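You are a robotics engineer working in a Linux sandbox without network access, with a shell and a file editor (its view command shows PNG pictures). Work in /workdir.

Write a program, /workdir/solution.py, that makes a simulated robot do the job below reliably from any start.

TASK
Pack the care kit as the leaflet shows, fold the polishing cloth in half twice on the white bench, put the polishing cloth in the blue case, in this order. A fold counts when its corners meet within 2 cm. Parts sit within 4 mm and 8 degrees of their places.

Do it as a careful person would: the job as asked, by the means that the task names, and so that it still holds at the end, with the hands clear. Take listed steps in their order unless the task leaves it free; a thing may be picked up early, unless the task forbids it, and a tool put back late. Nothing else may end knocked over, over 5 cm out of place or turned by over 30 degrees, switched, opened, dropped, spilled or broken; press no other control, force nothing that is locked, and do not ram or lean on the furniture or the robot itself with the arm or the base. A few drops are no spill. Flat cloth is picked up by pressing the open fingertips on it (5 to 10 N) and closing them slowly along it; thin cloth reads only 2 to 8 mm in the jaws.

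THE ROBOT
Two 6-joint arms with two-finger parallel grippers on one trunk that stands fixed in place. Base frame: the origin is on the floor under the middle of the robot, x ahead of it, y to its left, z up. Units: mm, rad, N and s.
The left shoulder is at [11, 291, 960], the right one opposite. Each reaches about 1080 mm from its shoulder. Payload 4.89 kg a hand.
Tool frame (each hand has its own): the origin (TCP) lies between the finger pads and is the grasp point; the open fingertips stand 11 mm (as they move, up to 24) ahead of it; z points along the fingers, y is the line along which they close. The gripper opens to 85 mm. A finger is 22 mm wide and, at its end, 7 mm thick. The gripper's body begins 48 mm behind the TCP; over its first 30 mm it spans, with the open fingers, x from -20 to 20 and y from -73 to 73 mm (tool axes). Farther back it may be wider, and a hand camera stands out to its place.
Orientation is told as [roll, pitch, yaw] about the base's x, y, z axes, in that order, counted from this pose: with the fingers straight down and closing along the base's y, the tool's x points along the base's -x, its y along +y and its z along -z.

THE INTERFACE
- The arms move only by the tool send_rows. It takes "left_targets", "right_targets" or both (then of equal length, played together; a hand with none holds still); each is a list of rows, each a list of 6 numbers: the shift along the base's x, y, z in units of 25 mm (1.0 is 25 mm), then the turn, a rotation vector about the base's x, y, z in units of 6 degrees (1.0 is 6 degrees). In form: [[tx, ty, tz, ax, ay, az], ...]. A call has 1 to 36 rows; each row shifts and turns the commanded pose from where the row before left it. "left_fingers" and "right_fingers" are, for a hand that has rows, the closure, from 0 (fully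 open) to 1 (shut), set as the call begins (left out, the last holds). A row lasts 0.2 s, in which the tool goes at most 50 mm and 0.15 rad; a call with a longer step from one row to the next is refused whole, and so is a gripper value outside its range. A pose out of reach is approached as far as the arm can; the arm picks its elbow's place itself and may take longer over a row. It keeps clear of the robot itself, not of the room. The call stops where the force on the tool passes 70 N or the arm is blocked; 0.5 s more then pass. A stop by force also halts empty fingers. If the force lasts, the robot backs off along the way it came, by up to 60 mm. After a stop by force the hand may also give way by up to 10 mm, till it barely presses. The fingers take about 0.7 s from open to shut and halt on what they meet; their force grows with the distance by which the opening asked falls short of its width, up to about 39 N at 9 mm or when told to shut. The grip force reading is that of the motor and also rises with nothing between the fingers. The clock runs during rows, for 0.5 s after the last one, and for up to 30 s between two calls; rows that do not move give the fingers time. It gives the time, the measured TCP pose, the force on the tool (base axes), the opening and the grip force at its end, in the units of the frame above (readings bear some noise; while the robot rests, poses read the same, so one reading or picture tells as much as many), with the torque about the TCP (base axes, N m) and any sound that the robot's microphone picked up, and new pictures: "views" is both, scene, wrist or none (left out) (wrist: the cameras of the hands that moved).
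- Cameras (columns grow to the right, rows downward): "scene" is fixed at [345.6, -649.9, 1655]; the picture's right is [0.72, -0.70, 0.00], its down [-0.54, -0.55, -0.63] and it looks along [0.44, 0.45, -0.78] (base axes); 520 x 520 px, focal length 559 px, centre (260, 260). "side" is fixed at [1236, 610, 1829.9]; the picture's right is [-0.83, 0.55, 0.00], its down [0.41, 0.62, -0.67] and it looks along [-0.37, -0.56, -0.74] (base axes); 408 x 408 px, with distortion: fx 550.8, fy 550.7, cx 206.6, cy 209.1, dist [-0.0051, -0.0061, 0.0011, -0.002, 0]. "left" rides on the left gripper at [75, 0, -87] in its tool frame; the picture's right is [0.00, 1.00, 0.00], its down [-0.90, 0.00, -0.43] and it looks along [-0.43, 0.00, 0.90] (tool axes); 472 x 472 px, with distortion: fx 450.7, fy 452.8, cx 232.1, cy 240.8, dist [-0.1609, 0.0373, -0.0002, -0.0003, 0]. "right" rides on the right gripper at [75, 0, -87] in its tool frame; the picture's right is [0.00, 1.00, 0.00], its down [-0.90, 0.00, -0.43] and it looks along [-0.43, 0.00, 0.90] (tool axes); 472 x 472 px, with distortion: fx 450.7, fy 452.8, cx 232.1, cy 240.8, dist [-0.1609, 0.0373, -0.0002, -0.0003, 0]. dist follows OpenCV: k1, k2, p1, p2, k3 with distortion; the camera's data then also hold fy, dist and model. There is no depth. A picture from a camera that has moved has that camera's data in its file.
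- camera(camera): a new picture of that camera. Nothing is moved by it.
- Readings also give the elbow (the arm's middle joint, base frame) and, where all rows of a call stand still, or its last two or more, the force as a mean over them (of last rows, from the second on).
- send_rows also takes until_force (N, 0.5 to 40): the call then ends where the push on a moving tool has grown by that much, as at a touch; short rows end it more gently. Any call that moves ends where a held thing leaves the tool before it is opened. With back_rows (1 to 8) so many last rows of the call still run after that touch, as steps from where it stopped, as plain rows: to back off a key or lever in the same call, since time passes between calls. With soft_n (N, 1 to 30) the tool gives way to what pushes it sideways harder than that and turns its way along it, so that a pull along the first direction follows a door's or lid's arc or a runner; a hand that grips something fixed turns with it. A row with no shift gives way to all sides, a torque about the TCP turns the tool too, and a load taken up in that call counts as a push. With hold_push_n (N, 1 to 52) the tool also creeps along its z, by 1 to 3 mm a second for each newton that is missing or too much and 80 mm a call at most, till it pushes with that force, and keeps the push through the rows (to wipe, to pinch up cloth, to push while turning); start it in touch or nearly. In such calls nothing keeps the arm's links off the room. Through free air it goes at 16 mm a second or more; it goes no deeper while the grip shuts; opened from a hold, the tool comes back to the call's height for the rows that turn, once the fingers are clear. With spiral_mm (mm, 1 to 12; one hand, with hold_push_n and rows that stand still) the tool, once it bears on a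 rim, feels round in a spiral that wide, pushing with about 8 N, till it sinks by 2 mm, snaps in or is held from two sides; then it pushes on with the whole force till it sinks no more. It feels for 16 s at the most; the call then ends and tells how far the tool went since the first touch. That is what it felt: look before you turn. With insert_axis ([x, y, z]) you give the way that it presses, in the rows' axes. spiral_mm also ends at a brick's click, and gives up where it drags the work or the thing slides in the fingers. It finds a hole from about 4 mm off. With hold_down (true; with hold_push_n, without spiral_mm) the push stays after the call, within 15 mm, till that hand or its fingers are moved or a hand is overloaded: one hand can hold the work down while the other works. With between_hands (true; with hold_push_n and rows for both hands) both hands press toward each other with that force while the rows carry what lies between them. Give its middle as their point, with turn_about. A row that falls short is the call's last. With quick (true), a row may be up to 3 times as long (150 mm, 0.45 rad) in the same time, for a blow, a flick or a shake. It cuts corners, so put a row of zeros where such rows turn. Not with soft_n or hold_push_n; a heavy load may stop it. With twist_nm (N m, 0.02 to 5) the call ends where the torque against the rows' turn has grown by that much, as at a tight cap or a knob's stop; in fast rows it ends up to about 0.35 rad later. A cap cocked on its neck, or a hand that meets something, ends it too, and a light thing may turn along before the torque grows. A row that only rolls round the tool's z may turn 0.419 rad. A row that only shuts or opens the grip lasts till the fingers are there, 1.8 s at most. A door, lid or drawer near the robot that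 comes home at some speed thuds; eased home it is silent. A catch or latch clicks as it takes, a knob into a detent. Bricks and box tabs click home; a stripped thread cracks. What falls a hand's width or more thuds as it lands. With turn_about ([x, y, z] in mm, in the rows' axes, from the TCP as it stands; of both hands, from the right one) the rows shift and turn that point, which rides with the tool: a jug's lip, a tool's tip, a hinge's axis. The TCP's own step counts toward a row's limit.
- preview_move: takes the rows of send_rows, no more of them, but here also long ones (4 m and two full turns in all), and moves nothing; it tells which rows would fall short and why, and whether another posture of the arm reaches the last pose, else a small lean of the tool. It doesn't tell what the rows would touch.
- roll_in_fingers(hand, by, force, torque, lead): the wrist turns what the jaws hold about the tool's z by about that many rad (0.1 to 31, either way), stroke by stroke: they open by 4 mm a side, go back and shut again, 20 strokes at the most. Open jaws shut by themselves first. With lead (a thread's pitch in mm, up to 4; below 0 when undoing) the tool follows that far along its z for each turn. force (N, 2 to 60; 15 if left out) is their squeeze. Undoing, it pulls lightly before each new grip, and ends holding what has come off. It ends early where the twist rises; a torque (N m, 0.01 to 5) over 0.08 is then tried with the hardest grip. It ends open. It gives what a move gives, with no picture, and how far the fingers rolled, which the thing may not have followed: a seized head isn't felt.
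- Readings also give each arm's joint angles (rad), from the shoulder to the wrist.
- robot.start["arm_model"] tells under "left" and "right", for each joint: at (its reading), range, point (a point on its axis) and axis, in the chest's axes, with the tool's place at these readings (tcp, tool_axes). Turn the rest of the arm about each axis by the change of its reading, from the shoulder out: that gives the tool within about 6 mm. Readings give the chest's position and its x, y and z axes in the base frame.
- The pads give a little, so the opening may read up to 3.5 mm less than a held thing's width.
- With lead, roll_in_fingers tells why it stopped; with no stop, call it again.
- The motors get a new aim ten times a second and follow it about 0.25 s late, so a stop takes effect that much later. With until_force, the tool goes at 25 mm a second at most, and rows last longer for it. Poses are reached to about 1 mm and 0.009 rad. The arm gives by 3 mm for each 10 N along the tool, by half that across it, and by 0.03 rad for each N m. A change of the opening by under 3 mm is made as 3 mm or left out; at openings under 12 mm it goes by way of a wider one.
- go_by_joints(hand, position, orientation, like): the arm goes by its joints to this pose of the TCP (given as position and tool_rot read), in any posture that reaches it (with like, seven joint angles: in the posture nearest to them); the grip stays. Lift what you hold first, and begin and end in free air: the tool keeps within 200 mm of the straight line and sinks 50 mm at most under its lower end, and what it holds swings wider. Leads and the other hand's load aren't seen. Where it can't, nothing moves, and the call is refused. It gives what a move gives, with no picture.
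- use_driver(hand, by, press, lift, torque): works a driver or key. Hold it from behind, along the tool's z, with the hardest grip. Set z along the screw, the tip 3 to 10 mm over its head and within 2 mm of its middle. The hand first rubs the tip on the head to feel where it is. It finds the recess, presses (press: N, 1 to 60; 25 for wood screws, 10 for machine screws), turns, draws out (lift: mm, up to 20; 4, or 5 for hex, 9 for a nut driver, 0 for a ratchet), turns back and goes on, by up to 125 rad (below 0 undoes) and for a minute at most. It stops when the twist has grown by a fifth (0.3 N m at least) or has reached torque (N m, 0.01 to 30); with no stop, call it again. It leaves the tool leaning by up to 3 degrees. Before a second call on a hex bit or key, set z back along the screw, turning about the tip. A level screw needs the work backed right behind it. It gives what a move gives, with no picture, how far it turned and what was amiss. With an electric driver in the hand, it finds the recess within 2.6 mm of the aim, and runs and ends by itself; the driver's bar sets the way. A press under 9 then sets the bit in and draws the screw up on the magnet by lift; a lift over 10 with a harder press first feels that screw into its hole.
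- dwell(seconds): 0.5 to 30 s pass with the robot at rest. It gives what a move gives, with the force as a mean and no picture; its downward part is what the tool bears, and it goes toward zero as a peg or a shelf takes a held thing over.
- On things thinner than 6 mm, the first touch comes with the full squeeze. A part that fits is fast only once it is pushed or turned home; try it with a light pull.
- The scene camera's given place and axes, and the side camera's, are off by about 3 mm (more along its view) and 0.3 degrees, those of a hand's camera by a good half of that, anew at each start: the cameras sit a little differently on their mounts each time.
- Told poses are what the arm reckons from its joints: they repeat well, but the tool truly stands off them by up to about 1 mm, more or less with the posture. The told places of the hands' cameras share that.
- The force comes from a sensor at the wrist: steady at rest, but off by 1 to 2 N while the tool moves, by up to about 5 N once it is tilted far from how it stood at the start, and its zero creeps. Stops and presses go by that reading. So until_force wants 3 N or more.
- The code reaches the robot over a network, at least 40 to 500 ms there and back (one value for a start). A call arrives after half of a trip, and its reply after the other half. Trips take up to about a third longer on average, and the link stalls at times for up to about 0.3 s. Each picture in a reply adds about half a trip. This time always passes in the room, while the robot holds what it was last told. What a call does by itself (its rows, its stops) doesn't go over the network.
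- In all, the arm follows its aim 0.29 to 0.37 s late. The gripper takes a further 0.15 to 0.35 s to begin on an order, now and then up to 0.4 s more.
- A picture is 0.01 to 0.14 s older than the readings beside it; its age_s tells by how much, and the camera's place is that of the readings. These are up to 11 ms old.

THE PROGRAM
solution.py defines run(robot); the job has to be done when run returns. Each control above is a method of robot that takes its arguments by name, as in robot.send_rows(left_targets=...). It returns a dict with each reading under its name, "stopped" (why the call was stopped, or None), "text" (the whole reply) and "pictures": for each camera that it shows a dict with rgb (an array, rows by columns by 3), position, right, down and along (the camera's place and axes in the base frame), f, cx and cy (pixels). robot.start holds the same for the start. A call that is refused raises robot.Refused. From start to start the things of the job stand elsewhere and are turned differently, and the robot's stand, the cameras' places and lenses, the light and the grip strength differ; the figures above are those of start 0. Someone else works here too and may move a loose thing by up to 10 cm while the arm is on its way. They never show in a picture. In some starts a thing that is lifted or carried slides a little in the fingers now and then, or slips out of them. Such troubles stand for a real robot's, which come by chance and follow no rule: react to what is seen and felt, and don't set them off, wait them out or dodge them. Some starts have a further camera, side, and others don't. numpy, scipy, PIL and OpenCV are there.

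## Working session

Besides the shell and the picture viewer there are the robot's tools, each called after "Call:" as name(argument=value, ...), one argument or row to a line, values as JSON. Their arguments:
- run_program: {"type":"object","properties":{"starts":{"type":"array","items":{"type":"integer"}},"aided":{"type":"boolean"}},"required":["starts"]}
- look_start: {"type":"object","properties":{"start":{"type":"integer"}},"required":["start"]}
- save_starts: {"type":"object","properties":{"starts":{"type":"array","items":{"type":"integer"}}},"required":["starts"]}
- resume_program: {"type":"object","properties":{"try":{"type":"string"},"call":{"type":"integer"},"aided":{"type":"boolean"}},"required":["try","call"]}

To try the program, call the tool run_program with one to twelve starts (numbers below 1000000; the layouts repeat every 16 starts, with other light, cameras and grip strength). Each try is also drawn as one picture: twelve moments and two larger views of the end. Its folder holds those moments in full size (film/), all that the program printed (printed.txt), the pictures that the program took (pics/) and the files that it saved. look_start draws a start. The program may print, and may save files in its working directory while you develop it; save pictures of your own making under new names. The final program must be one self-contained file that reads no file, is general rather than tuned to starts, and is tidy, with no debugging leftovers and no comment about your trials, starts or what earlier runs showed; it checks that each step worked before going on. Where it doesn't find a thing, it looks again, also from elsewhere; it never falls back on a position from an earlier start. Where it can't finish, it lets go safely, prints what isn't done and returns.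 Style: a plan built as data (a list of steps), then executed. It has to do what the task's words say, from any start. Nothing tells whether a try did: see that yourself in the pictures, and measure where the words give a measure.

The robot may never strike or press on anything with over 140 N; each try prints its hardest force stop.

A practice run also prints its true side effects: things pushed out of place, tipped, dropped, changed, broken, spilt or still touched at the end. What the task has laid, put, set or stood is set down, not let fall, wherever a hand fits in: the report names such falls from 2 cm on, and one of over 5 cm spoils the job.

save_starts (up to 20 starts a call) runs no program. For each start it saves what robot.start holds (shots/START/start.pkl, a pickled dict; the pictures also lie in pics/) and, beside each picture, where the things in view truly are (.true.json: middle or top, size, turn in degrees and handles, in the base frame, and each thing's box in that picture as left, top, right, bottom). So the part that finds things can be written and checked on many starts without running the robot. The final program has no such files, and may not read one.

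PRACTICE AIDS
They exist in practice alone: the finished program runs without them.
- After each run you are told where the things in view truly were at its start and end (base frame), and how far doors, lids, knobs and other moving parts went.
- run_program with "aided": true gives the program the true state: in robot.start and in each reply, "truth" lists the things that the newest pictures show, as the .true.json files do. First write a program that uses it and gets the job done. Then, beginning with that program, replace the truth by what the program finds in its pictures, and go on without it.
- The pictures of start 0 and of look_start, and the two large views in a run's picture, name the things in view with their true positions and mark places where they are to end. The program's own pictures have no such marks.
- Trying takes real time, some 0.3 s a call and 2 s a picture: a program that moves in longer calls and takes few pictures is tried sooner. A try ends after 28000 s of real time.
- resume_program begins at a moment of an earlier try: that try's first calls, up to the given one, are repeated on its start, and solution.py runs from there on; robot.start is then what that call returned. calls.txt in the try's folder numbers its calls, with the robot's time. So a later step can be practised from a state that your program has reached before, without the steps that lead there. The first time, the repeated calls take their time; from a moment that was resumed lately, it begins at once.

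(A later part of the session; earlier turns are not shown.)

Call:
run_program(
  starts=[120,121,122,123,124,125,126,127,128,129,130,131],
)

```text
start 120: the program ran to its end; ended at 405 s after 232 calls; force stops 0; side effects: none; picture: runs/043_start120/film.png
truly, at the start (base frame, mm): care case middle [772.0, -370.0, 752.0], turned 0.0 degrees; glass cleaner bottle middle [964.0, -80.0, 778.0], turned -56.0 degrees; brass gland middle [816.0, -162.0, 759.0], turned 47.0 degrees; grease tub middle [898.0, -150.0, 758.0], turned -17.0 degrees; stopping plug middle [611.0, -173.0, 754.0], turned -170.0 degrees; drying capsule middle [614.0, -108.0, 761.0], turned -95.0 degrees; touch-up paint pot middle [714.0, -121.0, 758.0], turned -138.0 degrees; polishing cloth middle [777.0, 184.0, 741.0], its own corners [[628.0, 385.0, 741.0], [581.0, 45.0, 741.0], [918.0, -8.0, 741.0], [965.0, 332.0, 741.0]], 100% lying open; white bench top [907.0, 0.0, 740.0], turned -90.0 degrees; blue case top [772.0, -401.0, 744.0], turned 0.0 degrees
truly, at the end (base frame, mm): care case middle [772.0, -370.0, 752.0], turned 0.0 degrees; glass cleaner bottle middle [664.0, -258.0, 782.0], turned -72.0 degrees; brass gland middle [708.0, -259.0, 763.0], turned 60.0 degrees; grease tub middle [750.0, -259.0, 762.0], turned 1.0 degrees; stopping plug middle [794.0, -259.0, 758.0], turned 180.0 degrees; drying capsule middle [837.0, -258.0, 765.0], turned -20.0 degrees; touch-up paint pot middle [880.0, -260.0, 762.0], turned -138.0 degrees; polishing cloth middle [767.0, -401.0, 749.0], its own corners [[685.0, -314.0, 745.0], [693.0, -312.0, 751.0], [686.0, -319.0, 749.0], [685.0, -321.0, 747.0]], 26% lying open; white bench top [907.0, 0.0, 740.0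], turned -90.0 degrees; blue case top [772.0, -401.0, 744.0], turned 0.0 degrees
The kit is packed, and the folded cloth is in the case.

start 121: the program ran to its end; ended at 427 s after 234 calls; force stops 0; side effects: none; picture: runs/043_start121/film.png
truly, at the start (base frame, mm): care case middle [794.0, -437.0, 752.0], turned -25.0 degrees; glass cleaner bottle middle [1016.0, -274.0, 778.0], turned 44.0 degrees; brass gland middle [648.0, -57.0, 759.0], turned -170.0 degrees; grease tub middle [921.0, -194.0, 758.0], turned 11.0 degrees; stopping plug middle [660.0, -155.0, 754.0], turned -44.0 degrees; drying capsule middle [702.0, -207.0, 761.0], turned 147.0 degrees; touch-up paint pot middle [810.0, -182.0, 758.0], turned -132.0 degrees; polishing cloth middle [831.0, 104.0, 741.0], its own corners [[658.0, 285.0, 741.0], [660.0, -56.0, 751.0], [995.0, -70.0, 741.0], [1000.0, 274.0, 741.0]], 100% lying open; white bench top [957.0, -50.0, 740.0], turned -90.0 degrees; blue case top [781.0, -466.0, 744.0], turned -25.0 degrees
truly, at the end (base frame, mm): care case middle [794.0, -437.0, 752.0], turned -25.0 degrees; glass cleaner bottle middle [743.0, -290.0, 782.0], turned 49.0 degrees; brass gland middle [782.0, -308.0, 763.0], turned 155.0 degrees; grease tub middle [822.0, -327.0, 762.0], turned -25.0 degrees; stopping plug middle [862.0, -345.0, 758.0], turned -85.0 degrees; drying capsule middle [899.0, -363.0, 765.0], turned -127.0 degrees; touch-up paint pot middle [939.0, -381.0, 762.0], turned -142.0 degrees; polishing cloth middle [778.0, -465.0, 749.0], its own corners [[744.0, -349.0, 745.0], [747.0, -357.0, 751.0], [734.0, -357.0, 748.0], [742.0, -356.0, 747.0]], 27% lying open; white bench top [957.0, -50.0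, 740.0], turned -90.0 degrees; blue case top [781.0, -466.0, 744.0], turned -25.0 degrees
The kit is packed, and the folded cloth is in the case.

start 122: the program ran to its end; ended at 506 s after 244 calls; force stops 0; side effects: none; picture: runs/043_start122/film.png
truly, at the start (base frame, mm): care case middle [786.0, -443.0, 752.0], turned -58.0 degrees; glass cleaner bottle middle [735.0, -148.0, 778.0], turned 52.0 degrees; brass gland middle [733.0, -204.0, 759.0], turned 12.0 degrees; grease tub middle [856.0, -201.0, 758.0], turned 126.0 degrees; stopping plug middle [604.0, -200.0, 754.0], turned -104.0 degrees; drying capsule middle [579.0, -109.0, 761.0], turned 105.0 degrees; touch-up paint pot middle [790.0, -187.0, 758.0], turned 89.0 degrees; polishing cloth middle [790.0, 59.0, 741.0], its own corners [[604.0, 226.0, 741.0], [626.0, -117.0, 741.0], [967.0, -101.0, 741.0], [945.0, 241.0, 741.0]], 100% lying open; white bench top [907.0, -50.0, 740.0], turned -90.0 degrees; blue case top [760.0, -460.0, 744.0], turned -58.0 degrees
truly, at the end (base frame, mm): care case middle [786.0, -443.0, 752.0], turned -58.0 degrees; glass cleaner bottle middle [823.0, -292.0, 782.0], turned -6.0 degrees; brass gland middle [846.0, -328.0, 763.0], turned 2.0 degrees; grease tub middle [870.0, -365.0, 762.0], turned -57.0 degrees; stopping plug middle [893.0, -401.0, 758.0], turned -118.0 degrees; drying capsule middle [915.0, -437.0, 765.0], turned 123.0 degrees; touch-up paint pot middle [938.0, -474.0, 762.0], turned 91.0 degrees; polishing cloth middle [757.0, -456.0, 750.0], its own corners [[784.0, -338.0, 745.0], [787.0, -347.0, 752.0], [775.0, -340.0, 748.0], [777.0, -343.0, 747.0]], 27% lying open; white bench top [907.0, -50.0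, 740.0], turned -90.0 degrees; blue case top [760.0, -460.0, 744.0], turned -58.0 degrees
The kit is packed, and the folded cloth is in the case.

start 123: the program ran to its end; ended at 462 s after 244 calls; force stops 0; side effects: none; picture: runs/043_start123/film.png
truly, at the start (base frame, mm): care case middle [760.0, -412.0, 752.0], turned -90.0 degrees; glass cleaner bottle middle [948.0, -192.0, 778.0], turned -88.0 degrees; brass gland middle [595.0, -151.0, 759.0], turned -86.0 degrees; grease tub middle [855.0, -144.0, 758.0], turned 33.0 degrees; stopping plug middle [793.0, -197.0, 754.0], turned 3.0 degrees; drying capsule middle [746.0, -155.0, 761.0], turned 84.0 degrees; touch-up paint pot middle [600.0, -56.0, 758.0], turned -109.0 degrees; polishing cloth middle [790.0, 59.0, 741.0], its own corners [[604.0, 226.0, 741.0], [626.0, -117.0, 741.0], [967.0, -101.0, 741.0], [945.0, 241.0, 741.0]], 100% lying open; white bench top [907.0, -50.0, 740.0], turned -90.0 degrees; blue case top [729.0, -412.0, 744.0], turned -90.0 degrees
truly, at the end (base frame, mm): care case middle [760.0, -412.0, 752.0], turned -90.0 degrees; glass cleaner bottle middle [873.0, -305.0, 782.0], turned -43.0 degrees; brass gland middle [872.0, -347.0, 763.0], turned -150.0 degrees; grease tub middle [872.0, -390.0, 762.0], turned -90.0 degrees; stopping plug middle [872.0, -433.0, 758.0], turned -30.0 degrees; drying capsule middle [872.0, -477.0, 765.0], turned 69.0 degrees; touch-up paint pot middle [872.0, -520.0, 762.0], turned -139.0 degrees; polishing cloth middle [727.0, -408.0, 749.0], its own corners [[816.0, -327.0, 745.0], [812.0, -334.0, 751.0], [808.0, -326.0, 749.0], [809.0, -329.0, 747.0]], 26% lying open; white bench top [907.0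, -50.0, 740.0], turned -90.0 degrees; blue case top [729.0, -412.0, 744.0], turned -90.0 degrees
The kit is packed, and the folded cloth is in the case.

start 124: the program ran to its end; ended at 518 s after 233 calls; force stops 0; side effects: none; picture: runs/043_start124/film.png
truly, at the start (base frame, mm): care case middle [750.0, -397.0, 752.0], turned -104.0 degrees; glass cleaner bottle middle [923.0, -197.0, 778.0], turned 86.0 degrees; brass gland middle [664.0, -152.0, 759.0], turned 32.0 degrees; grease tub middle [937.0, -133.0, 758.0], turned 6.0 degrees; stopping plug middle [603.0, -107.0, 754.0], turned -21.0 degrees; drying capsule middle [743.0, -158.0, 761.0], turned -113.0 degrees; touch-up paint pot middle [818.0, -176.0, 758.0], turned 179.0 degrees; polishing cloth middle [759.0, 114.0, 741.0], its own corners [[571.0, 279.0, 741.0], [597.0, -63.0, 741.0], [938.0, -44.0, 741.0], [912.0, 298.0, 741.0]], 100% lying open; white bench top [907.0, -50.0, 740.0], turned -90.0 degrees; blue case top [720.0, -390.0, 744.0], turned -104.0 degrees
truly, at the end (base frame, mm): care case middle [750.0, -397.0, 752.0], turned -104.0 degrees; glass cleaner bottle middle [884.0, -320.0, 782.0], turned 42.0 degrees; brass gland middle [874.0, -362.0, 763.0], turned 76.0 degrees; grease tub middle [864.0, -403.0, 762.0], turned -103.0 degrees; stopping plug middle [854.0, -446.0, 758.0], turned 16.0 degrees; drying capsule middle [843.0, -486.0, 765.0], turned -141.0 degrees; touch-up paint pot middle [833.0, -529.0, 762.0], turned 151.0 degrees; polishing cloth middle [722.0, -386.0, 749.0], its own corners [[827.0, -329.0, 745.0], [823.0, -331.0, 751.0], [818.0, -320.0, 748.0], [819.0, -327.0, 747.0]], 27% lying open; white bench top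 [907.0, -50.0, 740.0], turned -90.0 degrees; blue case top [720.0, -390.0, 744.0], turned -104.0 degrees
The kit is packed, and the folded cloth is in the case.

start 125: the program ran to its end; ended at 475 s after 266 calls; force stops 0; side effects: none; picture: runs/043_start125/film.png
truly, at the start (base frame, mm): care case middle [845.0, -394.0, 752.0], turned 13.0 degrees; glass cleaner bottle middle [1003.0, -133.0, 778.0], turned -73.0 degrees; brass gland middle [712.0, -182.0, 759.0], turned 64.0 degrees; grease tub middle [887.0, -150.0, 758.0], turned -94.0 degrees; stopping plug middle [640.0, -299.0, 754.0], turned 34.0 degrees; drying capsule middle [619.0, -121.0, 761.0], turned 158.0 degrees; touch-up paint pot middle [774.0, -173.0, 758.0], turned 161.0 degrees; polishing cloth middle [833.0, 112.0, 741.0], its own corners [[646.0, 278.0, 741.0], [670.0, -64.0, 741.0], [1011.0, -48.0, 741.0], [987.0, 295.0, 741.0]], 100% lying open; white bench top [957.0, -50.0, 740.0], turned -90.0 degrees; blue case top [852.0, -424.0, 744.0], turned 13.0 degrees
truly, at the end (base frame, mm): care case middle [845.0, -394.0, 752.0], turned 13.0 degrees; glass cleaner bottle middle [715.0, -309.0, 782.0], turned -89.0 degrees; brass gland middle [757.0, -299.0, 763.0], turned 13.0 degrees; grease tub middle [800.0, -290.0, 762.0], turned 13.0 degrees; stopping plug middle [841.0, -280.0, 758.0], turned 13.0 degrees; drying capsule middle [883.0, -269.0, 765.0], turned 69.0 degrees; touch-up paint pot middle [925.0, -261.0, 762.0], turned -111.0 degrees; polishing cloth middle [850.0, -427.0, 749.0], its own corners [[749.0, -362.0, 745.0], [758.0, -360.0, 750.0], [749.0, -370.0, 748.0], [752.0, -365.0, 747.0]], 26% lying open; white bench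 top [957.0, -50.0, 740.0], turned -90.0 degrees; blue case top [852.0, -424.0, 744.0], turned 13.0 degrees
The kit is packed, and the folded cloth is in the case.

start 126: the program ran to its end; ended at 475 s after 231 calls; force stops 0; side effects: none; picture: runs/043_start126/film.png
truly, at the start (base frame, mm): care case middle [728.0, -372.0, 752.0], turned -16.0 degrees; glass cleaner bottle middle [675.0, -127.0, 778.0], turned 46.0 degrees; brass gland middle [524.0, -80.0, 759.0], turned 76.0 degrees; grease tub middle [621.0, -41.0, 758.0], turned -175.0 degrees; stopping plug middle [549.0, 19.0, 754.0], turned -9.0 degrees; drying capsule middle [913.0, -37.0, 761.0], turned -76.0 degrees; touch-up paint pot middle [861.0, -130.0, 758.0], turned -104.0 degrees; polishing cloth middle [749.0, 163.0, 741.0], its own corners [[564.0, 331.0, 741.0], [584.0, -11.0, 741.0], [925.0, 1.0, 741.0], [905.0, 344.0, 741.0]], 100% lying open; white bench top [857.0, 50.0, 740.0], turned -90.0 degrees; blue case top [719.0, -402.0, 744.0], turned -16.0 degrees
truly, at the end (base frame, mm): care case middle [728.0, -372.0, 752.0], turned -16.0 degrees; glass cleaner bottle middle [656.0, -234.0, 782.0], turned 30.0 degrees; brass gland middle [697.0, -246.0, 763.0], turned 44.0 degrees; grease tub middle [738.0, -259.0, 762.0], turned -17.0 degrees; stopping plug middle [780.0, -271.0, 758.0], turned -16.0 degrees; drying capsule middle [820.0, -284.0, 765.0], turned -63.0 degrees; touch-up paint pot middle [862.0, -295.0, 762.0], turned -120.0 degrees; polishing cloth middle [717.0, -401.0, 749.0], its own corners [[665.0, -293.0, 745.0], [668.0, -297.0, 751.0], [657.0, -300.0, 750.0], [664.0, -300.0, 747.0]], 27% lying open; white bench top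 [857.0, 50.0, 740.0], turned -90.0 degrees; blue case top [719.0, -402.0, 744.0], turned -16.0 degrees
The kit is packed, and the folded cloth is in the case.

start 127: the program ran to its end; ended at 430 s after 244 calls; force stops 0; side effects: none; picture: runs/043_start127/film.png
truly, at the start (base frame, mm): care case middle [654.0, -444.0, 752.0], turned 87.0 degrees; glass cleaner bottle middle [676.0, -207.0, 778.0], turned -46.0 degrees; brass gland middle [416.0, -237.0, 759.0], turned -67.0 degrees; grease tub middle [556.0, -254.0, 758.0], turned -23.0 degrees; stopping plug middle [490.0, -138.0, 754.0], turned -103.0 degrees; drying capsule middle [468.0, -261.0, 761.0], turned -65.0 degrees; touch-up paint pot middle [451.0, -45.0, 758.0], turned 17.0 degrees; polishing cloth middle [652.0, 76.0, 741.0], its own corners [[460.0, 236.0, 741.0], [494.0, -105.0, 741.0], [835.0, -78.0, 741.0], [801.0, 264.0, 741.0]], 100% lying open; white bench top [757.0, -50.0, 740.0], turned -90.0 degrees; blue case top [685.0, -446.0, 744.0], turned 87.0 degrees; leaflet middle [999.0, -152.0, 873.0], turned -90.0 degrees
truly, at the end (base frame, mm): care case middle [654.0, -444.0, 752.0], turned 87.0 degrees; glass cleaner bottle middle [536.0, -544.0, 782.0], turned -86.0 degrees; brass gland middle [539.0, -503.0, 763.0], turned 27.0 degrees; grease tub middle [541.0, -460.0, 762.0], turned 87.0 degrees; stopping plug middle [544.0, -417.0, 758.0], turned 148.0 degrees; drying capsule middle [545.0, -374.0, 765.0], turned -59.0 degrees; touch-up paint pot middle [548.0, -330.0, 762.0], turned -16.0 degrees; polishing cloth middle [686.0, -436.0, 749.0], its own corners [[773.0, -359.0, 745.0], [771.0, -362.0, 751.0], [770.0, -353.0, 749.0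], [766.0, -353.0, 747.0]], 26% lying open; white bench top [757.0, -50.0, 740.0], turned -90.0 degrees; blue case top [685.0, -446.0, 744.0], turned 87.0 degrees
The kit is packed, and the folded cloth is in the case.

start 128: the program ran to its end; ended at 468 s after 244 calls; force stops 0; side effects: none; picture: runs/043_start128/film.png
truly, at the start (base frame, mm): care case middle [815.0, -401.0, 752.0], turned -85.0 degrees; glass cleaner bottle middle [970.0, -164.0, 778.0], turned -120.0 degrees; brass gland middle [699.0, -196.0, 759.0], turned -137.0 degrees; grease tub middle [870.0, -186.0, 758.0], turned 66.0 degrees; stopping plug middle [612.0, -363.0, 754.0], turned 4.0 degrees; drying capsule middle [622.0, -228.0, 761.0], turned 98.0 degrees; touch-up paint pot middle [768.0, -155.0, 758.0], turned 46.0 degrees; polishing cloth middle [798.0, 104.0, 741.0], its own corners [[606.0, 265.0, 741.0], [640.0, -77.0, 741.0], [980.0, -50.0, 741.0], [947.0, 291.0, 741.0]], 100% lying open; white bench top [907.0, -50.0, 740.0], turned -90.0 degrees; blue case top [784.0, -404.0, 744.0], turned -85.0 degrees
truly, at the end (base frame, mm): care case middle [815.0, -401.0, 752.0], turned -85.0 degrees; glass cleaner bottle middle [917.0, -286.0, 782.0], turned -85.0 degrees; brass gland middle [921.0, -327.0, 763.0], turned 155.0 degrees; grease tub middle [925.0, -369.0, 762.0], turned -84.0 degrees; stopping plug middle [929.0, -413.0, 758.0], turned -25.0 degrees; drying capsule middle [932.0, -456.0, 765.0], turned 87.0 degrees; touch-up paint pot middle [936.0, -499.0, 762.0], turned 35.0 degrees; polishing cloth middle [785.0, -397.0, 749.0], its own corners [[867.0, -308.0, 745.0], [860.0, -310.0, 751.0], [853.0, -303.0, 748.0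], [856.0, -310.0, 747.0]], 27% lying open; white bench top [907.0, -50.0, 740.0], turned -90.0 degrees; blue case top [784.0, -404.0, 744.0], turned -85.0 degrees
The kit is packed, and the folded cloth is in the case.

start 129: the program ran to its end; ended at 569 s after 293 calls; force stops 0; side effects: none; picture: runs/043_start129/film.png
truly, at the start (base frame, mm): care case middle [697.0, -424.0, 752.0], turned -22.0 degrees; glass cleaner bottle middle [867.0, -116.0, 778.0], turned -82.0 degrees; brass gland middle [492.0, -12.0, 759.0], turned 122.0 degrees; grease tub middle [801.0, -184.0, 758.0], turned -148.0 degrees; stopping plug middle [649.0, -151.0, 754.0], turned -33.0 degrees; drying capsule middle [492.0, -87.0, 761.0], turned 12.0 degrees; touch-up paint pot middle [497.0, -166.0, 758.0], turned 34.0 degrees; polishing cloth middle [690.0, 109.0, 741.0], its own corners [[504.0, 276.0, 741.0], [526.0, -67.0, 741.0], [867.0, -51.0, 741.0], [845.0, 292.0, 741.0]], 100% lying open; white bench top [807.0, 0.0, 740.0], turned -90.0 degrees; blue case top [685.0, -453.0, 744.0], turned -22.0 degrees
truly, at the end (base frame, mm): care case middle [697.0, -424.0, 752.0], turned -22.0 degrees; glass cleaner bottle middle [638.0, -281.0, 782.0], turned -104.0 degrees; brass gland middle [677.0, -297.0, 763.0], turned 98.0 degrees; grease tub middle [719.0, -312.0, 762.0], turned -22.0 degrees; stopping plug middle [759.0, -329.0, 758.0], turned -82.0 degrees; drying capsule middle [798.0, -345.0, 765.0], turned 50.0 degrees; touch-up paint pot middle [838.0, -360.0, 762.0], turned 12.0 degrees; polishing cloth middle [679.0, -453.0, 749.0], its own corners [[638.0, -341.0, 745.0], [640.0, -347.0, 751.0], [629.0, -349.0, 749.0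], [634.0, -347.0, 747.0]], 27% lying open; white bench top [807.0, 0.0, 740.0], turned -90.0 degrees; blue case top [685.0, -453.0, 744.0], turned -22.0 degrees
The kit is packed, and the folded cloth is in the case.

start 130: the program ran to its end; ended at 689 s after 353 calls; force stops 0; side effects: none; picture: runs/043_start130/film.png
truly, at the start (base frame, mm): care case middle [700.0, -384.0, 752.0], turned 85.0 degrees; glass cleaner bottle middle [508.0, -124.0, 778.0], turned -10.0 degrees; brass gland middle [578.0, -185.0, 759.0], turned -127.0 degrees; grease tub middle [732.0, -196.0, 758.0], turned 38.0 degrees; stopping plug middle [501.0, -244.0, 754.0], turned 58.0 degrees; drying capsule middle [671.0, -187.0, 761.0], turned 70.0 degrees; touch-up paint pot middle [767.0, -130.0, 758.0], turned -59.0 degrees; polishing cloth middle [673.0, 155.0, 741.0], its own corners [[532.0, 362.0, 741.0], [471.0, 24.0, 741.0], [806.0, -43.0, 741.0], [867.0, 295.0, 741.0]], 100% lying open; white bench top [807.0, 0.0, 740.0], turned -90.0 degrees; blue case top [731.0, -387.0, 744.0], turned 85.0 degrees
truly, at the end (base frame, mm): care case middle [700.0, -384.0, 752.0], turned 85.0 degrees; glass cleaner bottle middle [579.0, -482.0, 782.0], turned -47.0 degrees; brass gland middle [583.0, -439.0, 763.0], turned 145.0 degrees; grease tub middle [587.0, -396.0, 762.0], turned 85.0 degrees; stopping plug middle [590.0, -353.0, 758.0], turned 85.0 degrees; drying capsule middle [594.0, -311.0, 765.0], turned 14.0 degrees; touch-up paint pot middle [598.0, -268.0, 762.0], turned -54.0 degrees; polishing cloth middle [732.0, -385.0, 749.0], its own corners [[829.0, -314.0, 745.0], [822.0, -315.0, 751.0], [817.0, -306.0, 749.0], [816.0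, -308.0, 747.0]], 27% lying open; white bench top [807.0, 0.0, 740.0], turned -90.0 degrees; blue case top [731.0, -387.0, 744.0], turned 85.0 degrees
The kit is packed, and the folded cloth is in the case.

start 131: the program ran to its end; ended at 412 s after 234 calls; force stops 0; side effects: none; picture: runs/043_start131/film.png
truly, at the start (base frame, mm): care case middle [620.0, -248.0, 752.0], turned -96.0 degrees; glass cleaner bottle middle [788.0, -36.0, 778.0], turned -177.0 degrees; brass gland middle [409.0, -29.0, 759.0], turned 172.0 degrees; grease tub middle [500.0, -20.0, 758.0], turned -145.0 degrees; stopping plug middle [607.0, -20.0, 754.0], turned -3.0 degrees; drying capsule middle [714.0, 9.0, 761.0], turned 92.0 degrees; touch-up paint pot middle [683.0, -54.0, 758.0], turned -74.0 degrees; polishing cloth middle [621.0, 279.0, 741.0], its own corners [[446.0, 458.0, 741.0], [446.0, 115.0, 741.0], [787.0, 107.0, 741.0], [788.0, 451.0, 741.0]], 100% lying open; white bench top [757.0, 100.0, 740.0], turned -90.0 degrees; blue case top [590.0, -244.0, 744.0], turned -96.0 degrees; leaflet middle [982.0, 39.0, 873.0], turned -91.0 degrees
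truly, at the end (base frame, mm): care case middle [620.0, -248.0, 752.0], turned -96.0 degrees; glass cleaner bottle middle [743.0, -153.0, 782.0], turned 177.0 degrees; brass gland middle [739.0, -197.0, 763.0], turned -157.0 degrees; grease tub middle [734.0, -239.0, 762.0], turned -96.0 degrees; stopping plug middle [729.0, -281.0, 758.0], turned 24.0 degrees; drying capsule middle [724.0, -324.0, 765.0], turned 55.0 degrees; touch-up paint pot middle [719.0, -367.0, 762.0], turned -96.0 degrees; polishing cloth middle [590.0, -239.0, 749.0], its own corners [[687.0, -167.0, 745.0], [681.0, -169.0, 751.0], [677.0, -161.0, 748.0], [675.0, -164.0, 747.0]], 26% lying open; white bench top [757.0, 100.0, 740.0], turned -90.0 degrees; blue case top [590.0, -244.0, 744.0], turned -96.0 degrees
The kit is packed, and the folded cloth is in the case.
```

```bash
cd /workdir && cat > m43.py <<'E'
import numpy as np
D={120:((772,-370,0),[(664,-258,782),(708,-259,763,60),(750,-259,762,1),(794,-259,758,180),(837,-258,765),(880,-260,762)],[[685,-314,745],[693,-312,751],[686,-319,749],[685,-321,747]]),
121:((794,-437,-25),[(743,-290,782),(782,-308,763,155),(822,-327,762,-25),(862,-345,758,-85),(899,-363,765),(939,-381,762)],[[744,-349,745],[747,-357,751],[734,-357,748],[742,-356,747]]),
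122:((786,-443,-58),[(823,-292,782),(846,-328,763,2),(870,-365,762,-57),(893,-401,758,-118),(915,-437,765),(938,-474,762)],[[784,-338,745],[787,-347,752],[775,-340,748],[777,-343,747]]),
123:((760,-412,-90),[(873,-305,782),(872,-347,763,-150),(872,-390,762,-90),(872,-433,758,-30),(872,-477,765),(872,-520,762)],[[816,-327,745],[812,-334,751],[808,-326,749],[809,-329,747]]),
124:((750,-397,-104),[(884,-320,782),(874,-362,763,76),(864,-403,762,-103),(854,-446,758,16),(843,-486,765),(833,-529,762)],[[827,-329,745],[823,-331,751],[818,-320,748],[819,-327,747]]),
125:((845,-394,13),[(715,-309,782),(757,-299,763,13),(800,-290,762,13),(841,-280,758,13),(883,-269,765),(925,-261,762)],[[749,-362,745],[758,-360,750],[749,-370,748],[752,-365,747]]),
126:((728,-372,-16),[(656,-234,782),(697,-246,763,44),(738,-259,762,-17),(780,-271,758,-16),(820,-284,765),(862,-295,762)],[[665,-293,745],[668,-297,751],[657,-300,750],[664,-300,747]]),
127:((654,-444,87),[(536,-544,782),(539,-503,763,27),(541,-460,762,87),(544,-417,758,148),(545,-374,765),(548,-330,762)],[[773,-359,745],[771,-362,751],[770,-353,749],[766,-353,747]]),
128:((815,-401,-85),[(917,-286,782),(921,-327,763,155),(925,-369,762,-84),(929,-413,758,-25),(932,-456,765),(936,-499,762)],[[867,-308,745],[860,-310,751],[853,-303,748],[856,-310,747]]),
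129:((697,-424,-22),[(638,-281,782),(677,-297,763,98),(719,-312,762,-22),(759,-329,758,-82),(798,-345,765),(838,-360,762)],[[638,-341,745],[640,-347,751],[629,-349,749],[634,-347,747]]),
130:((700,-384,85),[(579,-482,782),(583,-439,763,145),(587,-396,762,85),(590,-353,758,85),(594,-311,765),(598,-268,762)],[[829,-314,745],[822,-315,751],[817,-306,749],[816,-308,747]]),
131:((620,-248,-96),[(743,-153,782),(739,-197,763,-157),(734,-239,762,-96),(729,-281,758,24),(724,-324,765),(719,-367,762)],[[687,-167,745],[681,-169,751],[677,-161,748],[675,-164,747]])}
for n,((x,y,a),P,C) in D.items():
    r=np.radians(a); R=np.array([[np.cos(r),-np.sin(r)],[np.sin(r),np.cos(r)]]); C=np.array(C)
    e=[np.linalg.norm(np.array(p[:2])-([x,y]+R@[-107.5+43*k,112])) for k,p in enumerate(P)]
    t=[(P[k][3]-a+m/2)%m-m/2 for k,m in ((1,60),(2,360),(3,60))]
    print(n,'part off %.1f'%max(e),'turn',max(map(abs,t)),'corners %.1f'%max(np.linalg.norm(p-q) for p in C for q in C))
E
python3 m43.py; for n in 120 121 122 123 124 125 126 127 128 129 130 131; do echo $n $(grep -vc "send_rows$" runs/043_start$n/calls.txt) $(grep -ci "stop\|left the" runs/043_start$n/calls.txt); done; grep -v "send_rows$" runs/043_start130/calls.txt | head
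```

```text
120 part off 2.1 turn 1.0 corners 12.7
121 part off 1.3 turn 0.0 corners 13.3
122 part off 1.4 turn 1.0 corners 14.5
123 part off 1.1 turn 0.0 corners 10.0
124 part off 1.2 turn 1.0 corners 13.1
125 part off 1.4 turn 0.0 corners 13.6
126 part off 2.1 turn 1.0 corners 11.7
127 part off 1.6 turn 1.0 corners 11.0
128 part off 1.9 turn 1.0 corners 15.2
129 part off 2.4 turn 0.0 corners 12.7
130 part off 1.0 turn 0.0 corners 15.0
131 part off 1.7 turn 1.0 corners 12.5
120 3 0
121 3 0
122 3 0
123 3 0
124 3 0
125 3 0
126 3 0
127 6 0
128 3 0
129 4 0
130 4 0
131 5 0
300 558.2 s preview_move
301 558.4 s preview_move
314 589.4 s dwell
330 632.1 s preview_move
```

View /workdir/runs/043_start130/film.png

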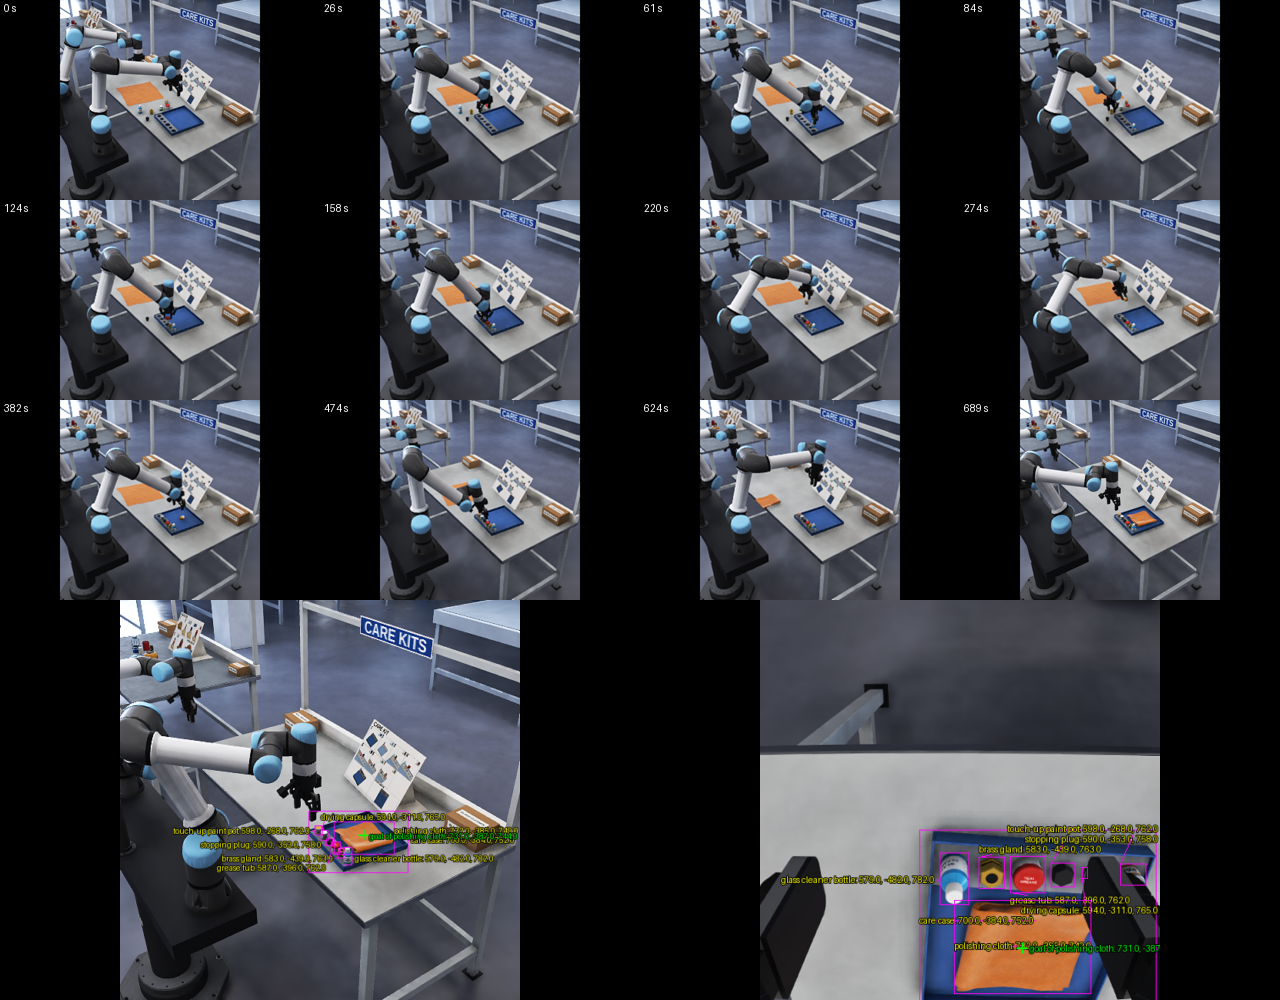

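```bash
cd /workdir && cat sh.py; for n in 125 129 130; do ls runs/043_start$n/pics | grep right.png | cut -c1-3 | tr '\n' ' '; echo; done; python3 sh.py runs/043_start130 145 262 10 155
```

```text
import sys,cv2,glob,os,numpy as np
d=sys.argv[1]; a,b=int(sys.argv[2]),int(sys.argv[3]); cols=int(sys.argv[4]) if len(sys.argv)>4 else 5; S=int(sys.argv[5]) if len(sys.argv)>5 else 300
ims=[]
for f in sorted(glob.glob(f'runs/{d}/pics/*.png')):
    n=int(os.path.basename(f)[:3])
    if a<=n<=b and 'scene' not in f:
        im=cv2.resize(cv2.imread(f)[::-1,::-1],(S,S),interpolation=cv2.INTER_AREA); cv2.putText(im,os.path.basename(f)[:5],(3,S-5),0,0.5,(255,0,255),1); ims.append(im)
while len(ims)%cols: ims.append(ims[0]*0)
cv2.imwrite('v/a.png',np.vstack([np.hstack(ims[i:i+cols]) for i in range(0,len(ims),cols)]))
000 003 006 008 011 014 017 022 027 030 033 036 040 047 053 057 061 064 070 077 081 085 088 094 101 104 108 111 117 123 127 130 134 140 145 149 152 156 158 161 163 166 170 176 179 181 183 185 188 191 194 200 206 210 212 214 217 219 229 232 248 251 273 282 284 299 308 
000 003 006 008 011 014 016 019 022 025 028 033 038 041 044 047 051 057 064 068 071 075 081 088 091 095 098 104 110 114 117 121 123 126 129 145 147 150 153 168 171 173 176 179 182 187 193 196 199 203 208 215 218 221 224 230 235 238 241 243 245 247 257 260 276 278 301 310 312 327 335 
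000 003 006 009 011 014 017 022 028 031 034 037 041 048 054 058 062 066 072 079 083 087 090 097 103 106 110 113 119 125 128 132 135 138 140 142 146 149 155 161 164 168 171 180 182 184 187 189 192 208 210 212 215 218 221 229 231 233 235 237 240 255 258 260 262 278 280 282 284 287 291 296 302 306 308 310 312 314 324 327 342 344 367 376 378 393 401 Traceback (most recent call last):
  File "/workdir/sh.py", line 9, in <module>
    cv2.imwrite('v/a.png',np.vstack([np.hstack(ims[i:i+cols]) for i in range(0,len(ims),cols)]))
                          ~~~~~~~~~^^^^^^^^^^^^^^^^^^^^^^^^^^^^^^^^^^^^^^^^^^^^^^^^^^^^^^^^^^^^
    return _nx.concatenate(arrs, 0, dtype=dtype, casting=casting)
           ~~~~~~~~~~~~~~~^^^^^^^^^^^^^^^^^^^^^^^^^^^^^^^^^^^^^^^
ValueError: need at least one array to concatenate
```

View /workdir/v/a.png

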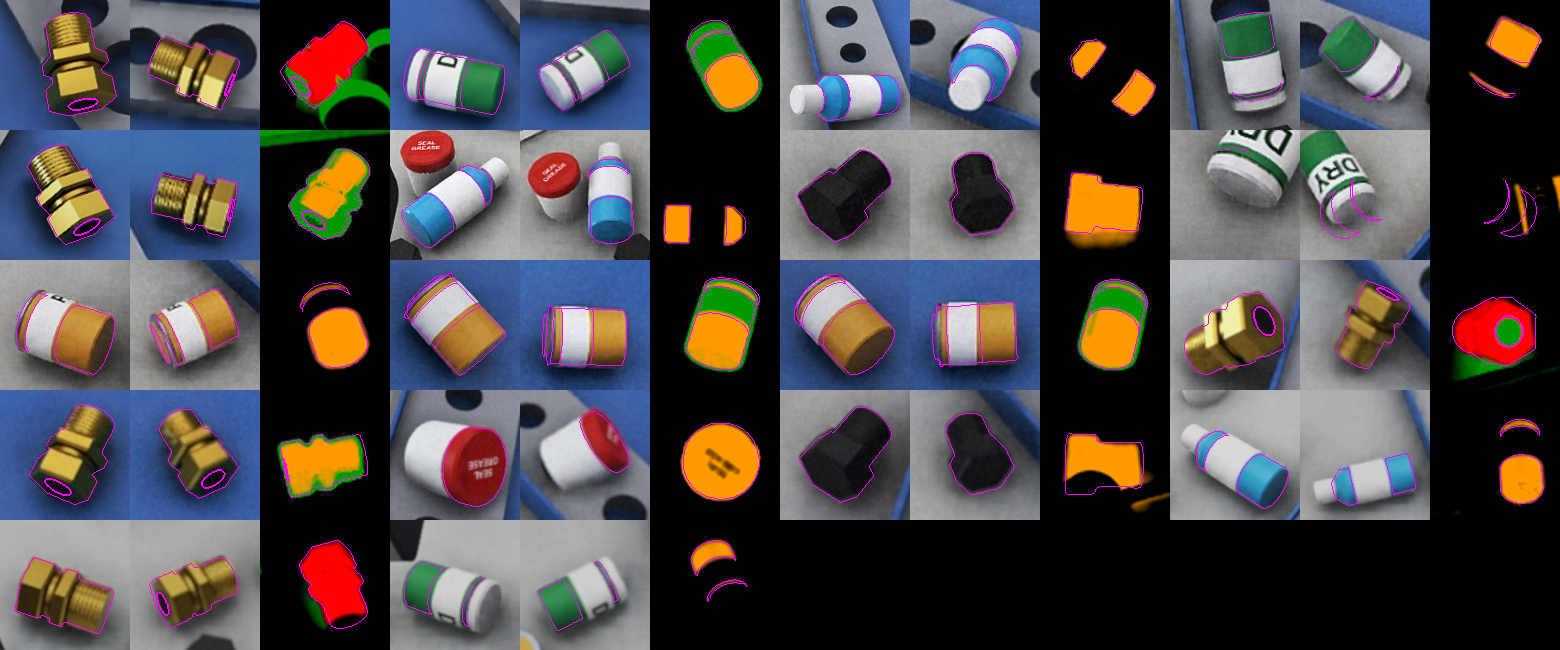

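```bash
cd /workdir && python3 sh.py 043_start130 160 303 8 190
```

```text
(no output)
```

View /workdir/v/a.png

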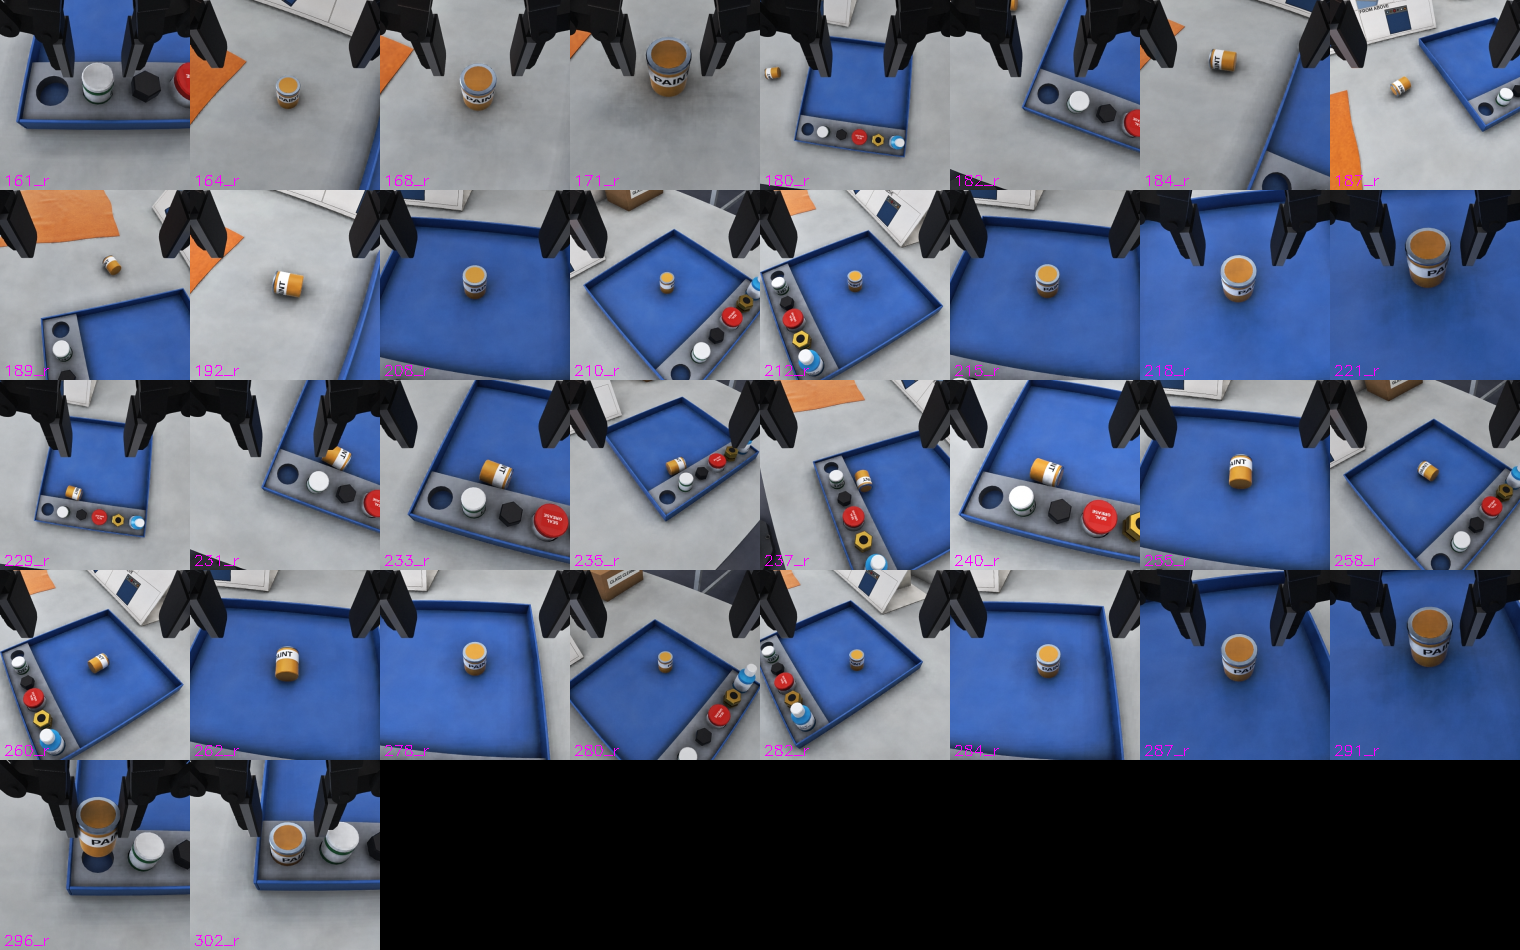

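```bash
cd /workdir && python3 sh.py 043_start129 108 190 8 190; cp v/a.png v/b.png; python3 sh.py 043_start125 143 208 8 190; python3 -c "
import cv2,numpy as np
cv2.imwrite('v/a.png',np.vstack([cv2.imread('v/b.png'),np.zeros((10,1520,3),np.uint8),cv2.imread('v/a.png')]))"; for n in 120 121 122 123 124 126 127 128 131; do echo $n $(ls runs/043_start$n/pics | grep right.png | wc -l); done
```

```text
120 54
121 54
122 60
123 59
124 54
126 54
127 55
128 59
131 54
```

View /workdir/v/a.png

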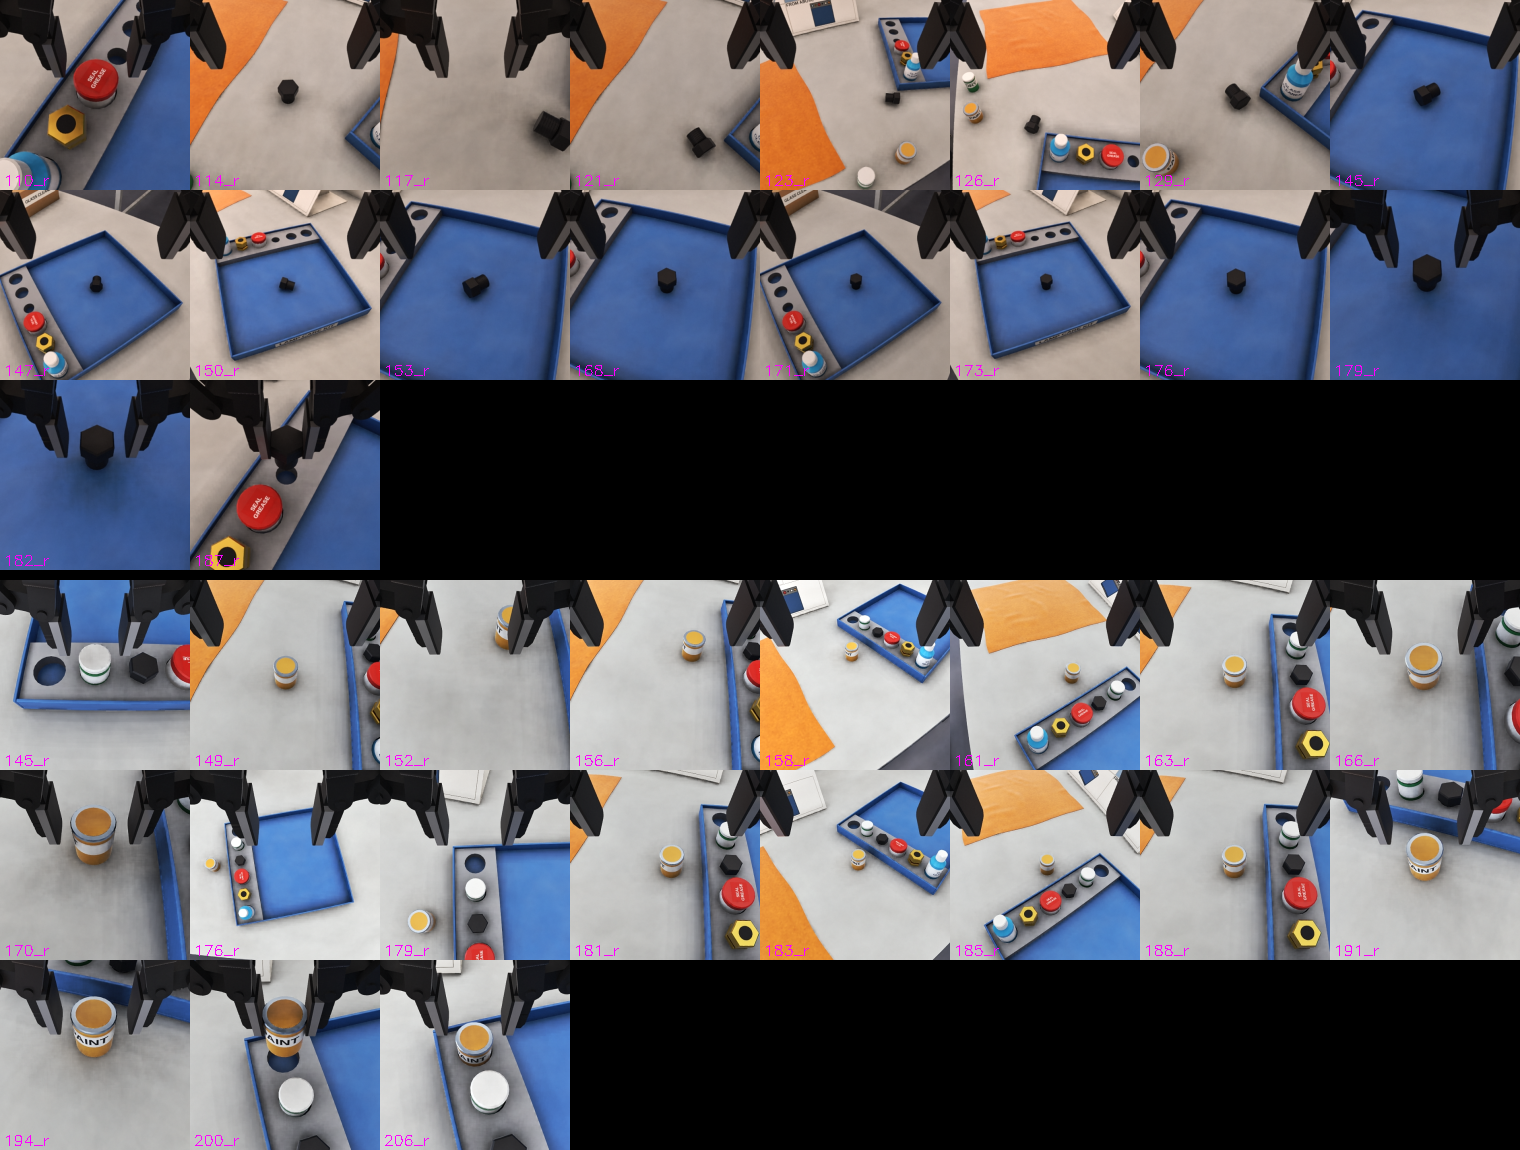

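```bash
cd /workdir && for n in 122 123 128; do python3 sh.py 043_start$n 3 180 15 104; cp v/a.png v/s$n.png; done; python3 -c "
import cv2,numpy as np
cv2.imwrite('v/a.png',np.vstack([x for n in (122,123,128) for x in (cv2.imread(f'v/s{n}.png'),np.full((8,1560,3),255,np.uint8))]))"
python3 - <<'E'
import ast,re
s=open('solution.py').read(); t=ast.parse(s)
names=[n.name for n in ast.walk(t) if isinstance(n,(ast.FunctionDef,ast.ClassDef))]+[x.id for n in t.body if isinstance(n,ast.Assign) for x in n.targets if isinstance(x,ast.Name)]
print([n for n in names if len(re.findall(r'\b'+n+r'\b',s))<2])
for i,l in enumerate(s.split('\n')):
    if len(l)>120: print(i+1,len(l),l)
E
```

```text
['force']
414 121          ((0, 10.3, 18.2, 10.3, "yellow", 36), (18.2, 14.7, 22.5, 14.7, "yellow", 6), (22.5, 11, 29.4, 11, "yellow", 36),
421 122          ((0, 11.9, 14.1, 11.9, "green", 36), (14.1, 11.9, 32.4, 11.9, "pale", 36), (32.4, 11.9, 35.1, 11.9, "green", 36),
424 122          ((0, 13.7, 16.2, 13.7, "amber", 36), (16.2, 13.7, 30.7, 13.7, "pale", 36), (30.7, 13.7, 35.9, 13.7, "amber", 36),
907 126     gaps = [z - BENCH + 4, np.maximum(np.abs(outside + 2.5) - 2.5, z - CASE_RIM + 2), np.maximum(outside, z - CASE_FLOOR + 4),
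917 122     """How awkward a pose of the packing hand is; infinite if out of reach or too close to something by over give (mm)."""
935 123     return [grip_at(sighting, lowest, turn(roll * sighting.axes[:, 2]) @ tool(footward + flip, lean, footward), part.width)
943 122         return [[grip_at(sighting, sighting.along(part.tips), tool(sighting.yaw + yaw, lean), part.width) for yaw in yaws]
950 123     return groups + [[grip_at(sighting, middle + at(aside * heading(across), 0), tool(across + flip, lean, across), length)
979 123     return min(((price + pose_cost(cell, part, grip.tool_for(goal), grip.width + 8, give), goal) for goal, price in goals),
1170 122     """Where a part goes next and with what grasp: its hole, or first the case's floor if it lies or is hard to get at."""
1268 124     return cell.look_at(hand, at(xy, BENCH), distance, cell.edge.yaw - cell.rig.reach[hand].outward(xy), -0.35, MAX_OPENING)
1444 126         left, right = (edge.local(np.mean([(outline([view], shape.middle) or shape).corner(frame, x, y) for x in (1, -1)], 0))
1458 126     keys = max((laying(skew, lean, y) for skew in (60, 40, 20, 0) for lean in (0.0, 0.1, 0.2, 0.3) for y in (10, 35, 60, 85)),
1465 122     views = [look_down(cell, "right", edge.place(depth, middle), distance) for depth, distance in ((200, 360), (10, 280))]
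1506 127     carry_cloth(cell, bar, [(40, 75, 0, y, 0), (goal[0] + 18, 40, lean, goal[1], yaw), (goal[0], 14, lean, goal[1], yaw)], 8.0)
1544 124                              ((1 - OVERHANG_GAP, 7, lean), (0, 40, 0.6), (50, 120, 0.3), (90, 170, 0.2), (100, 255, 0.15))])
```

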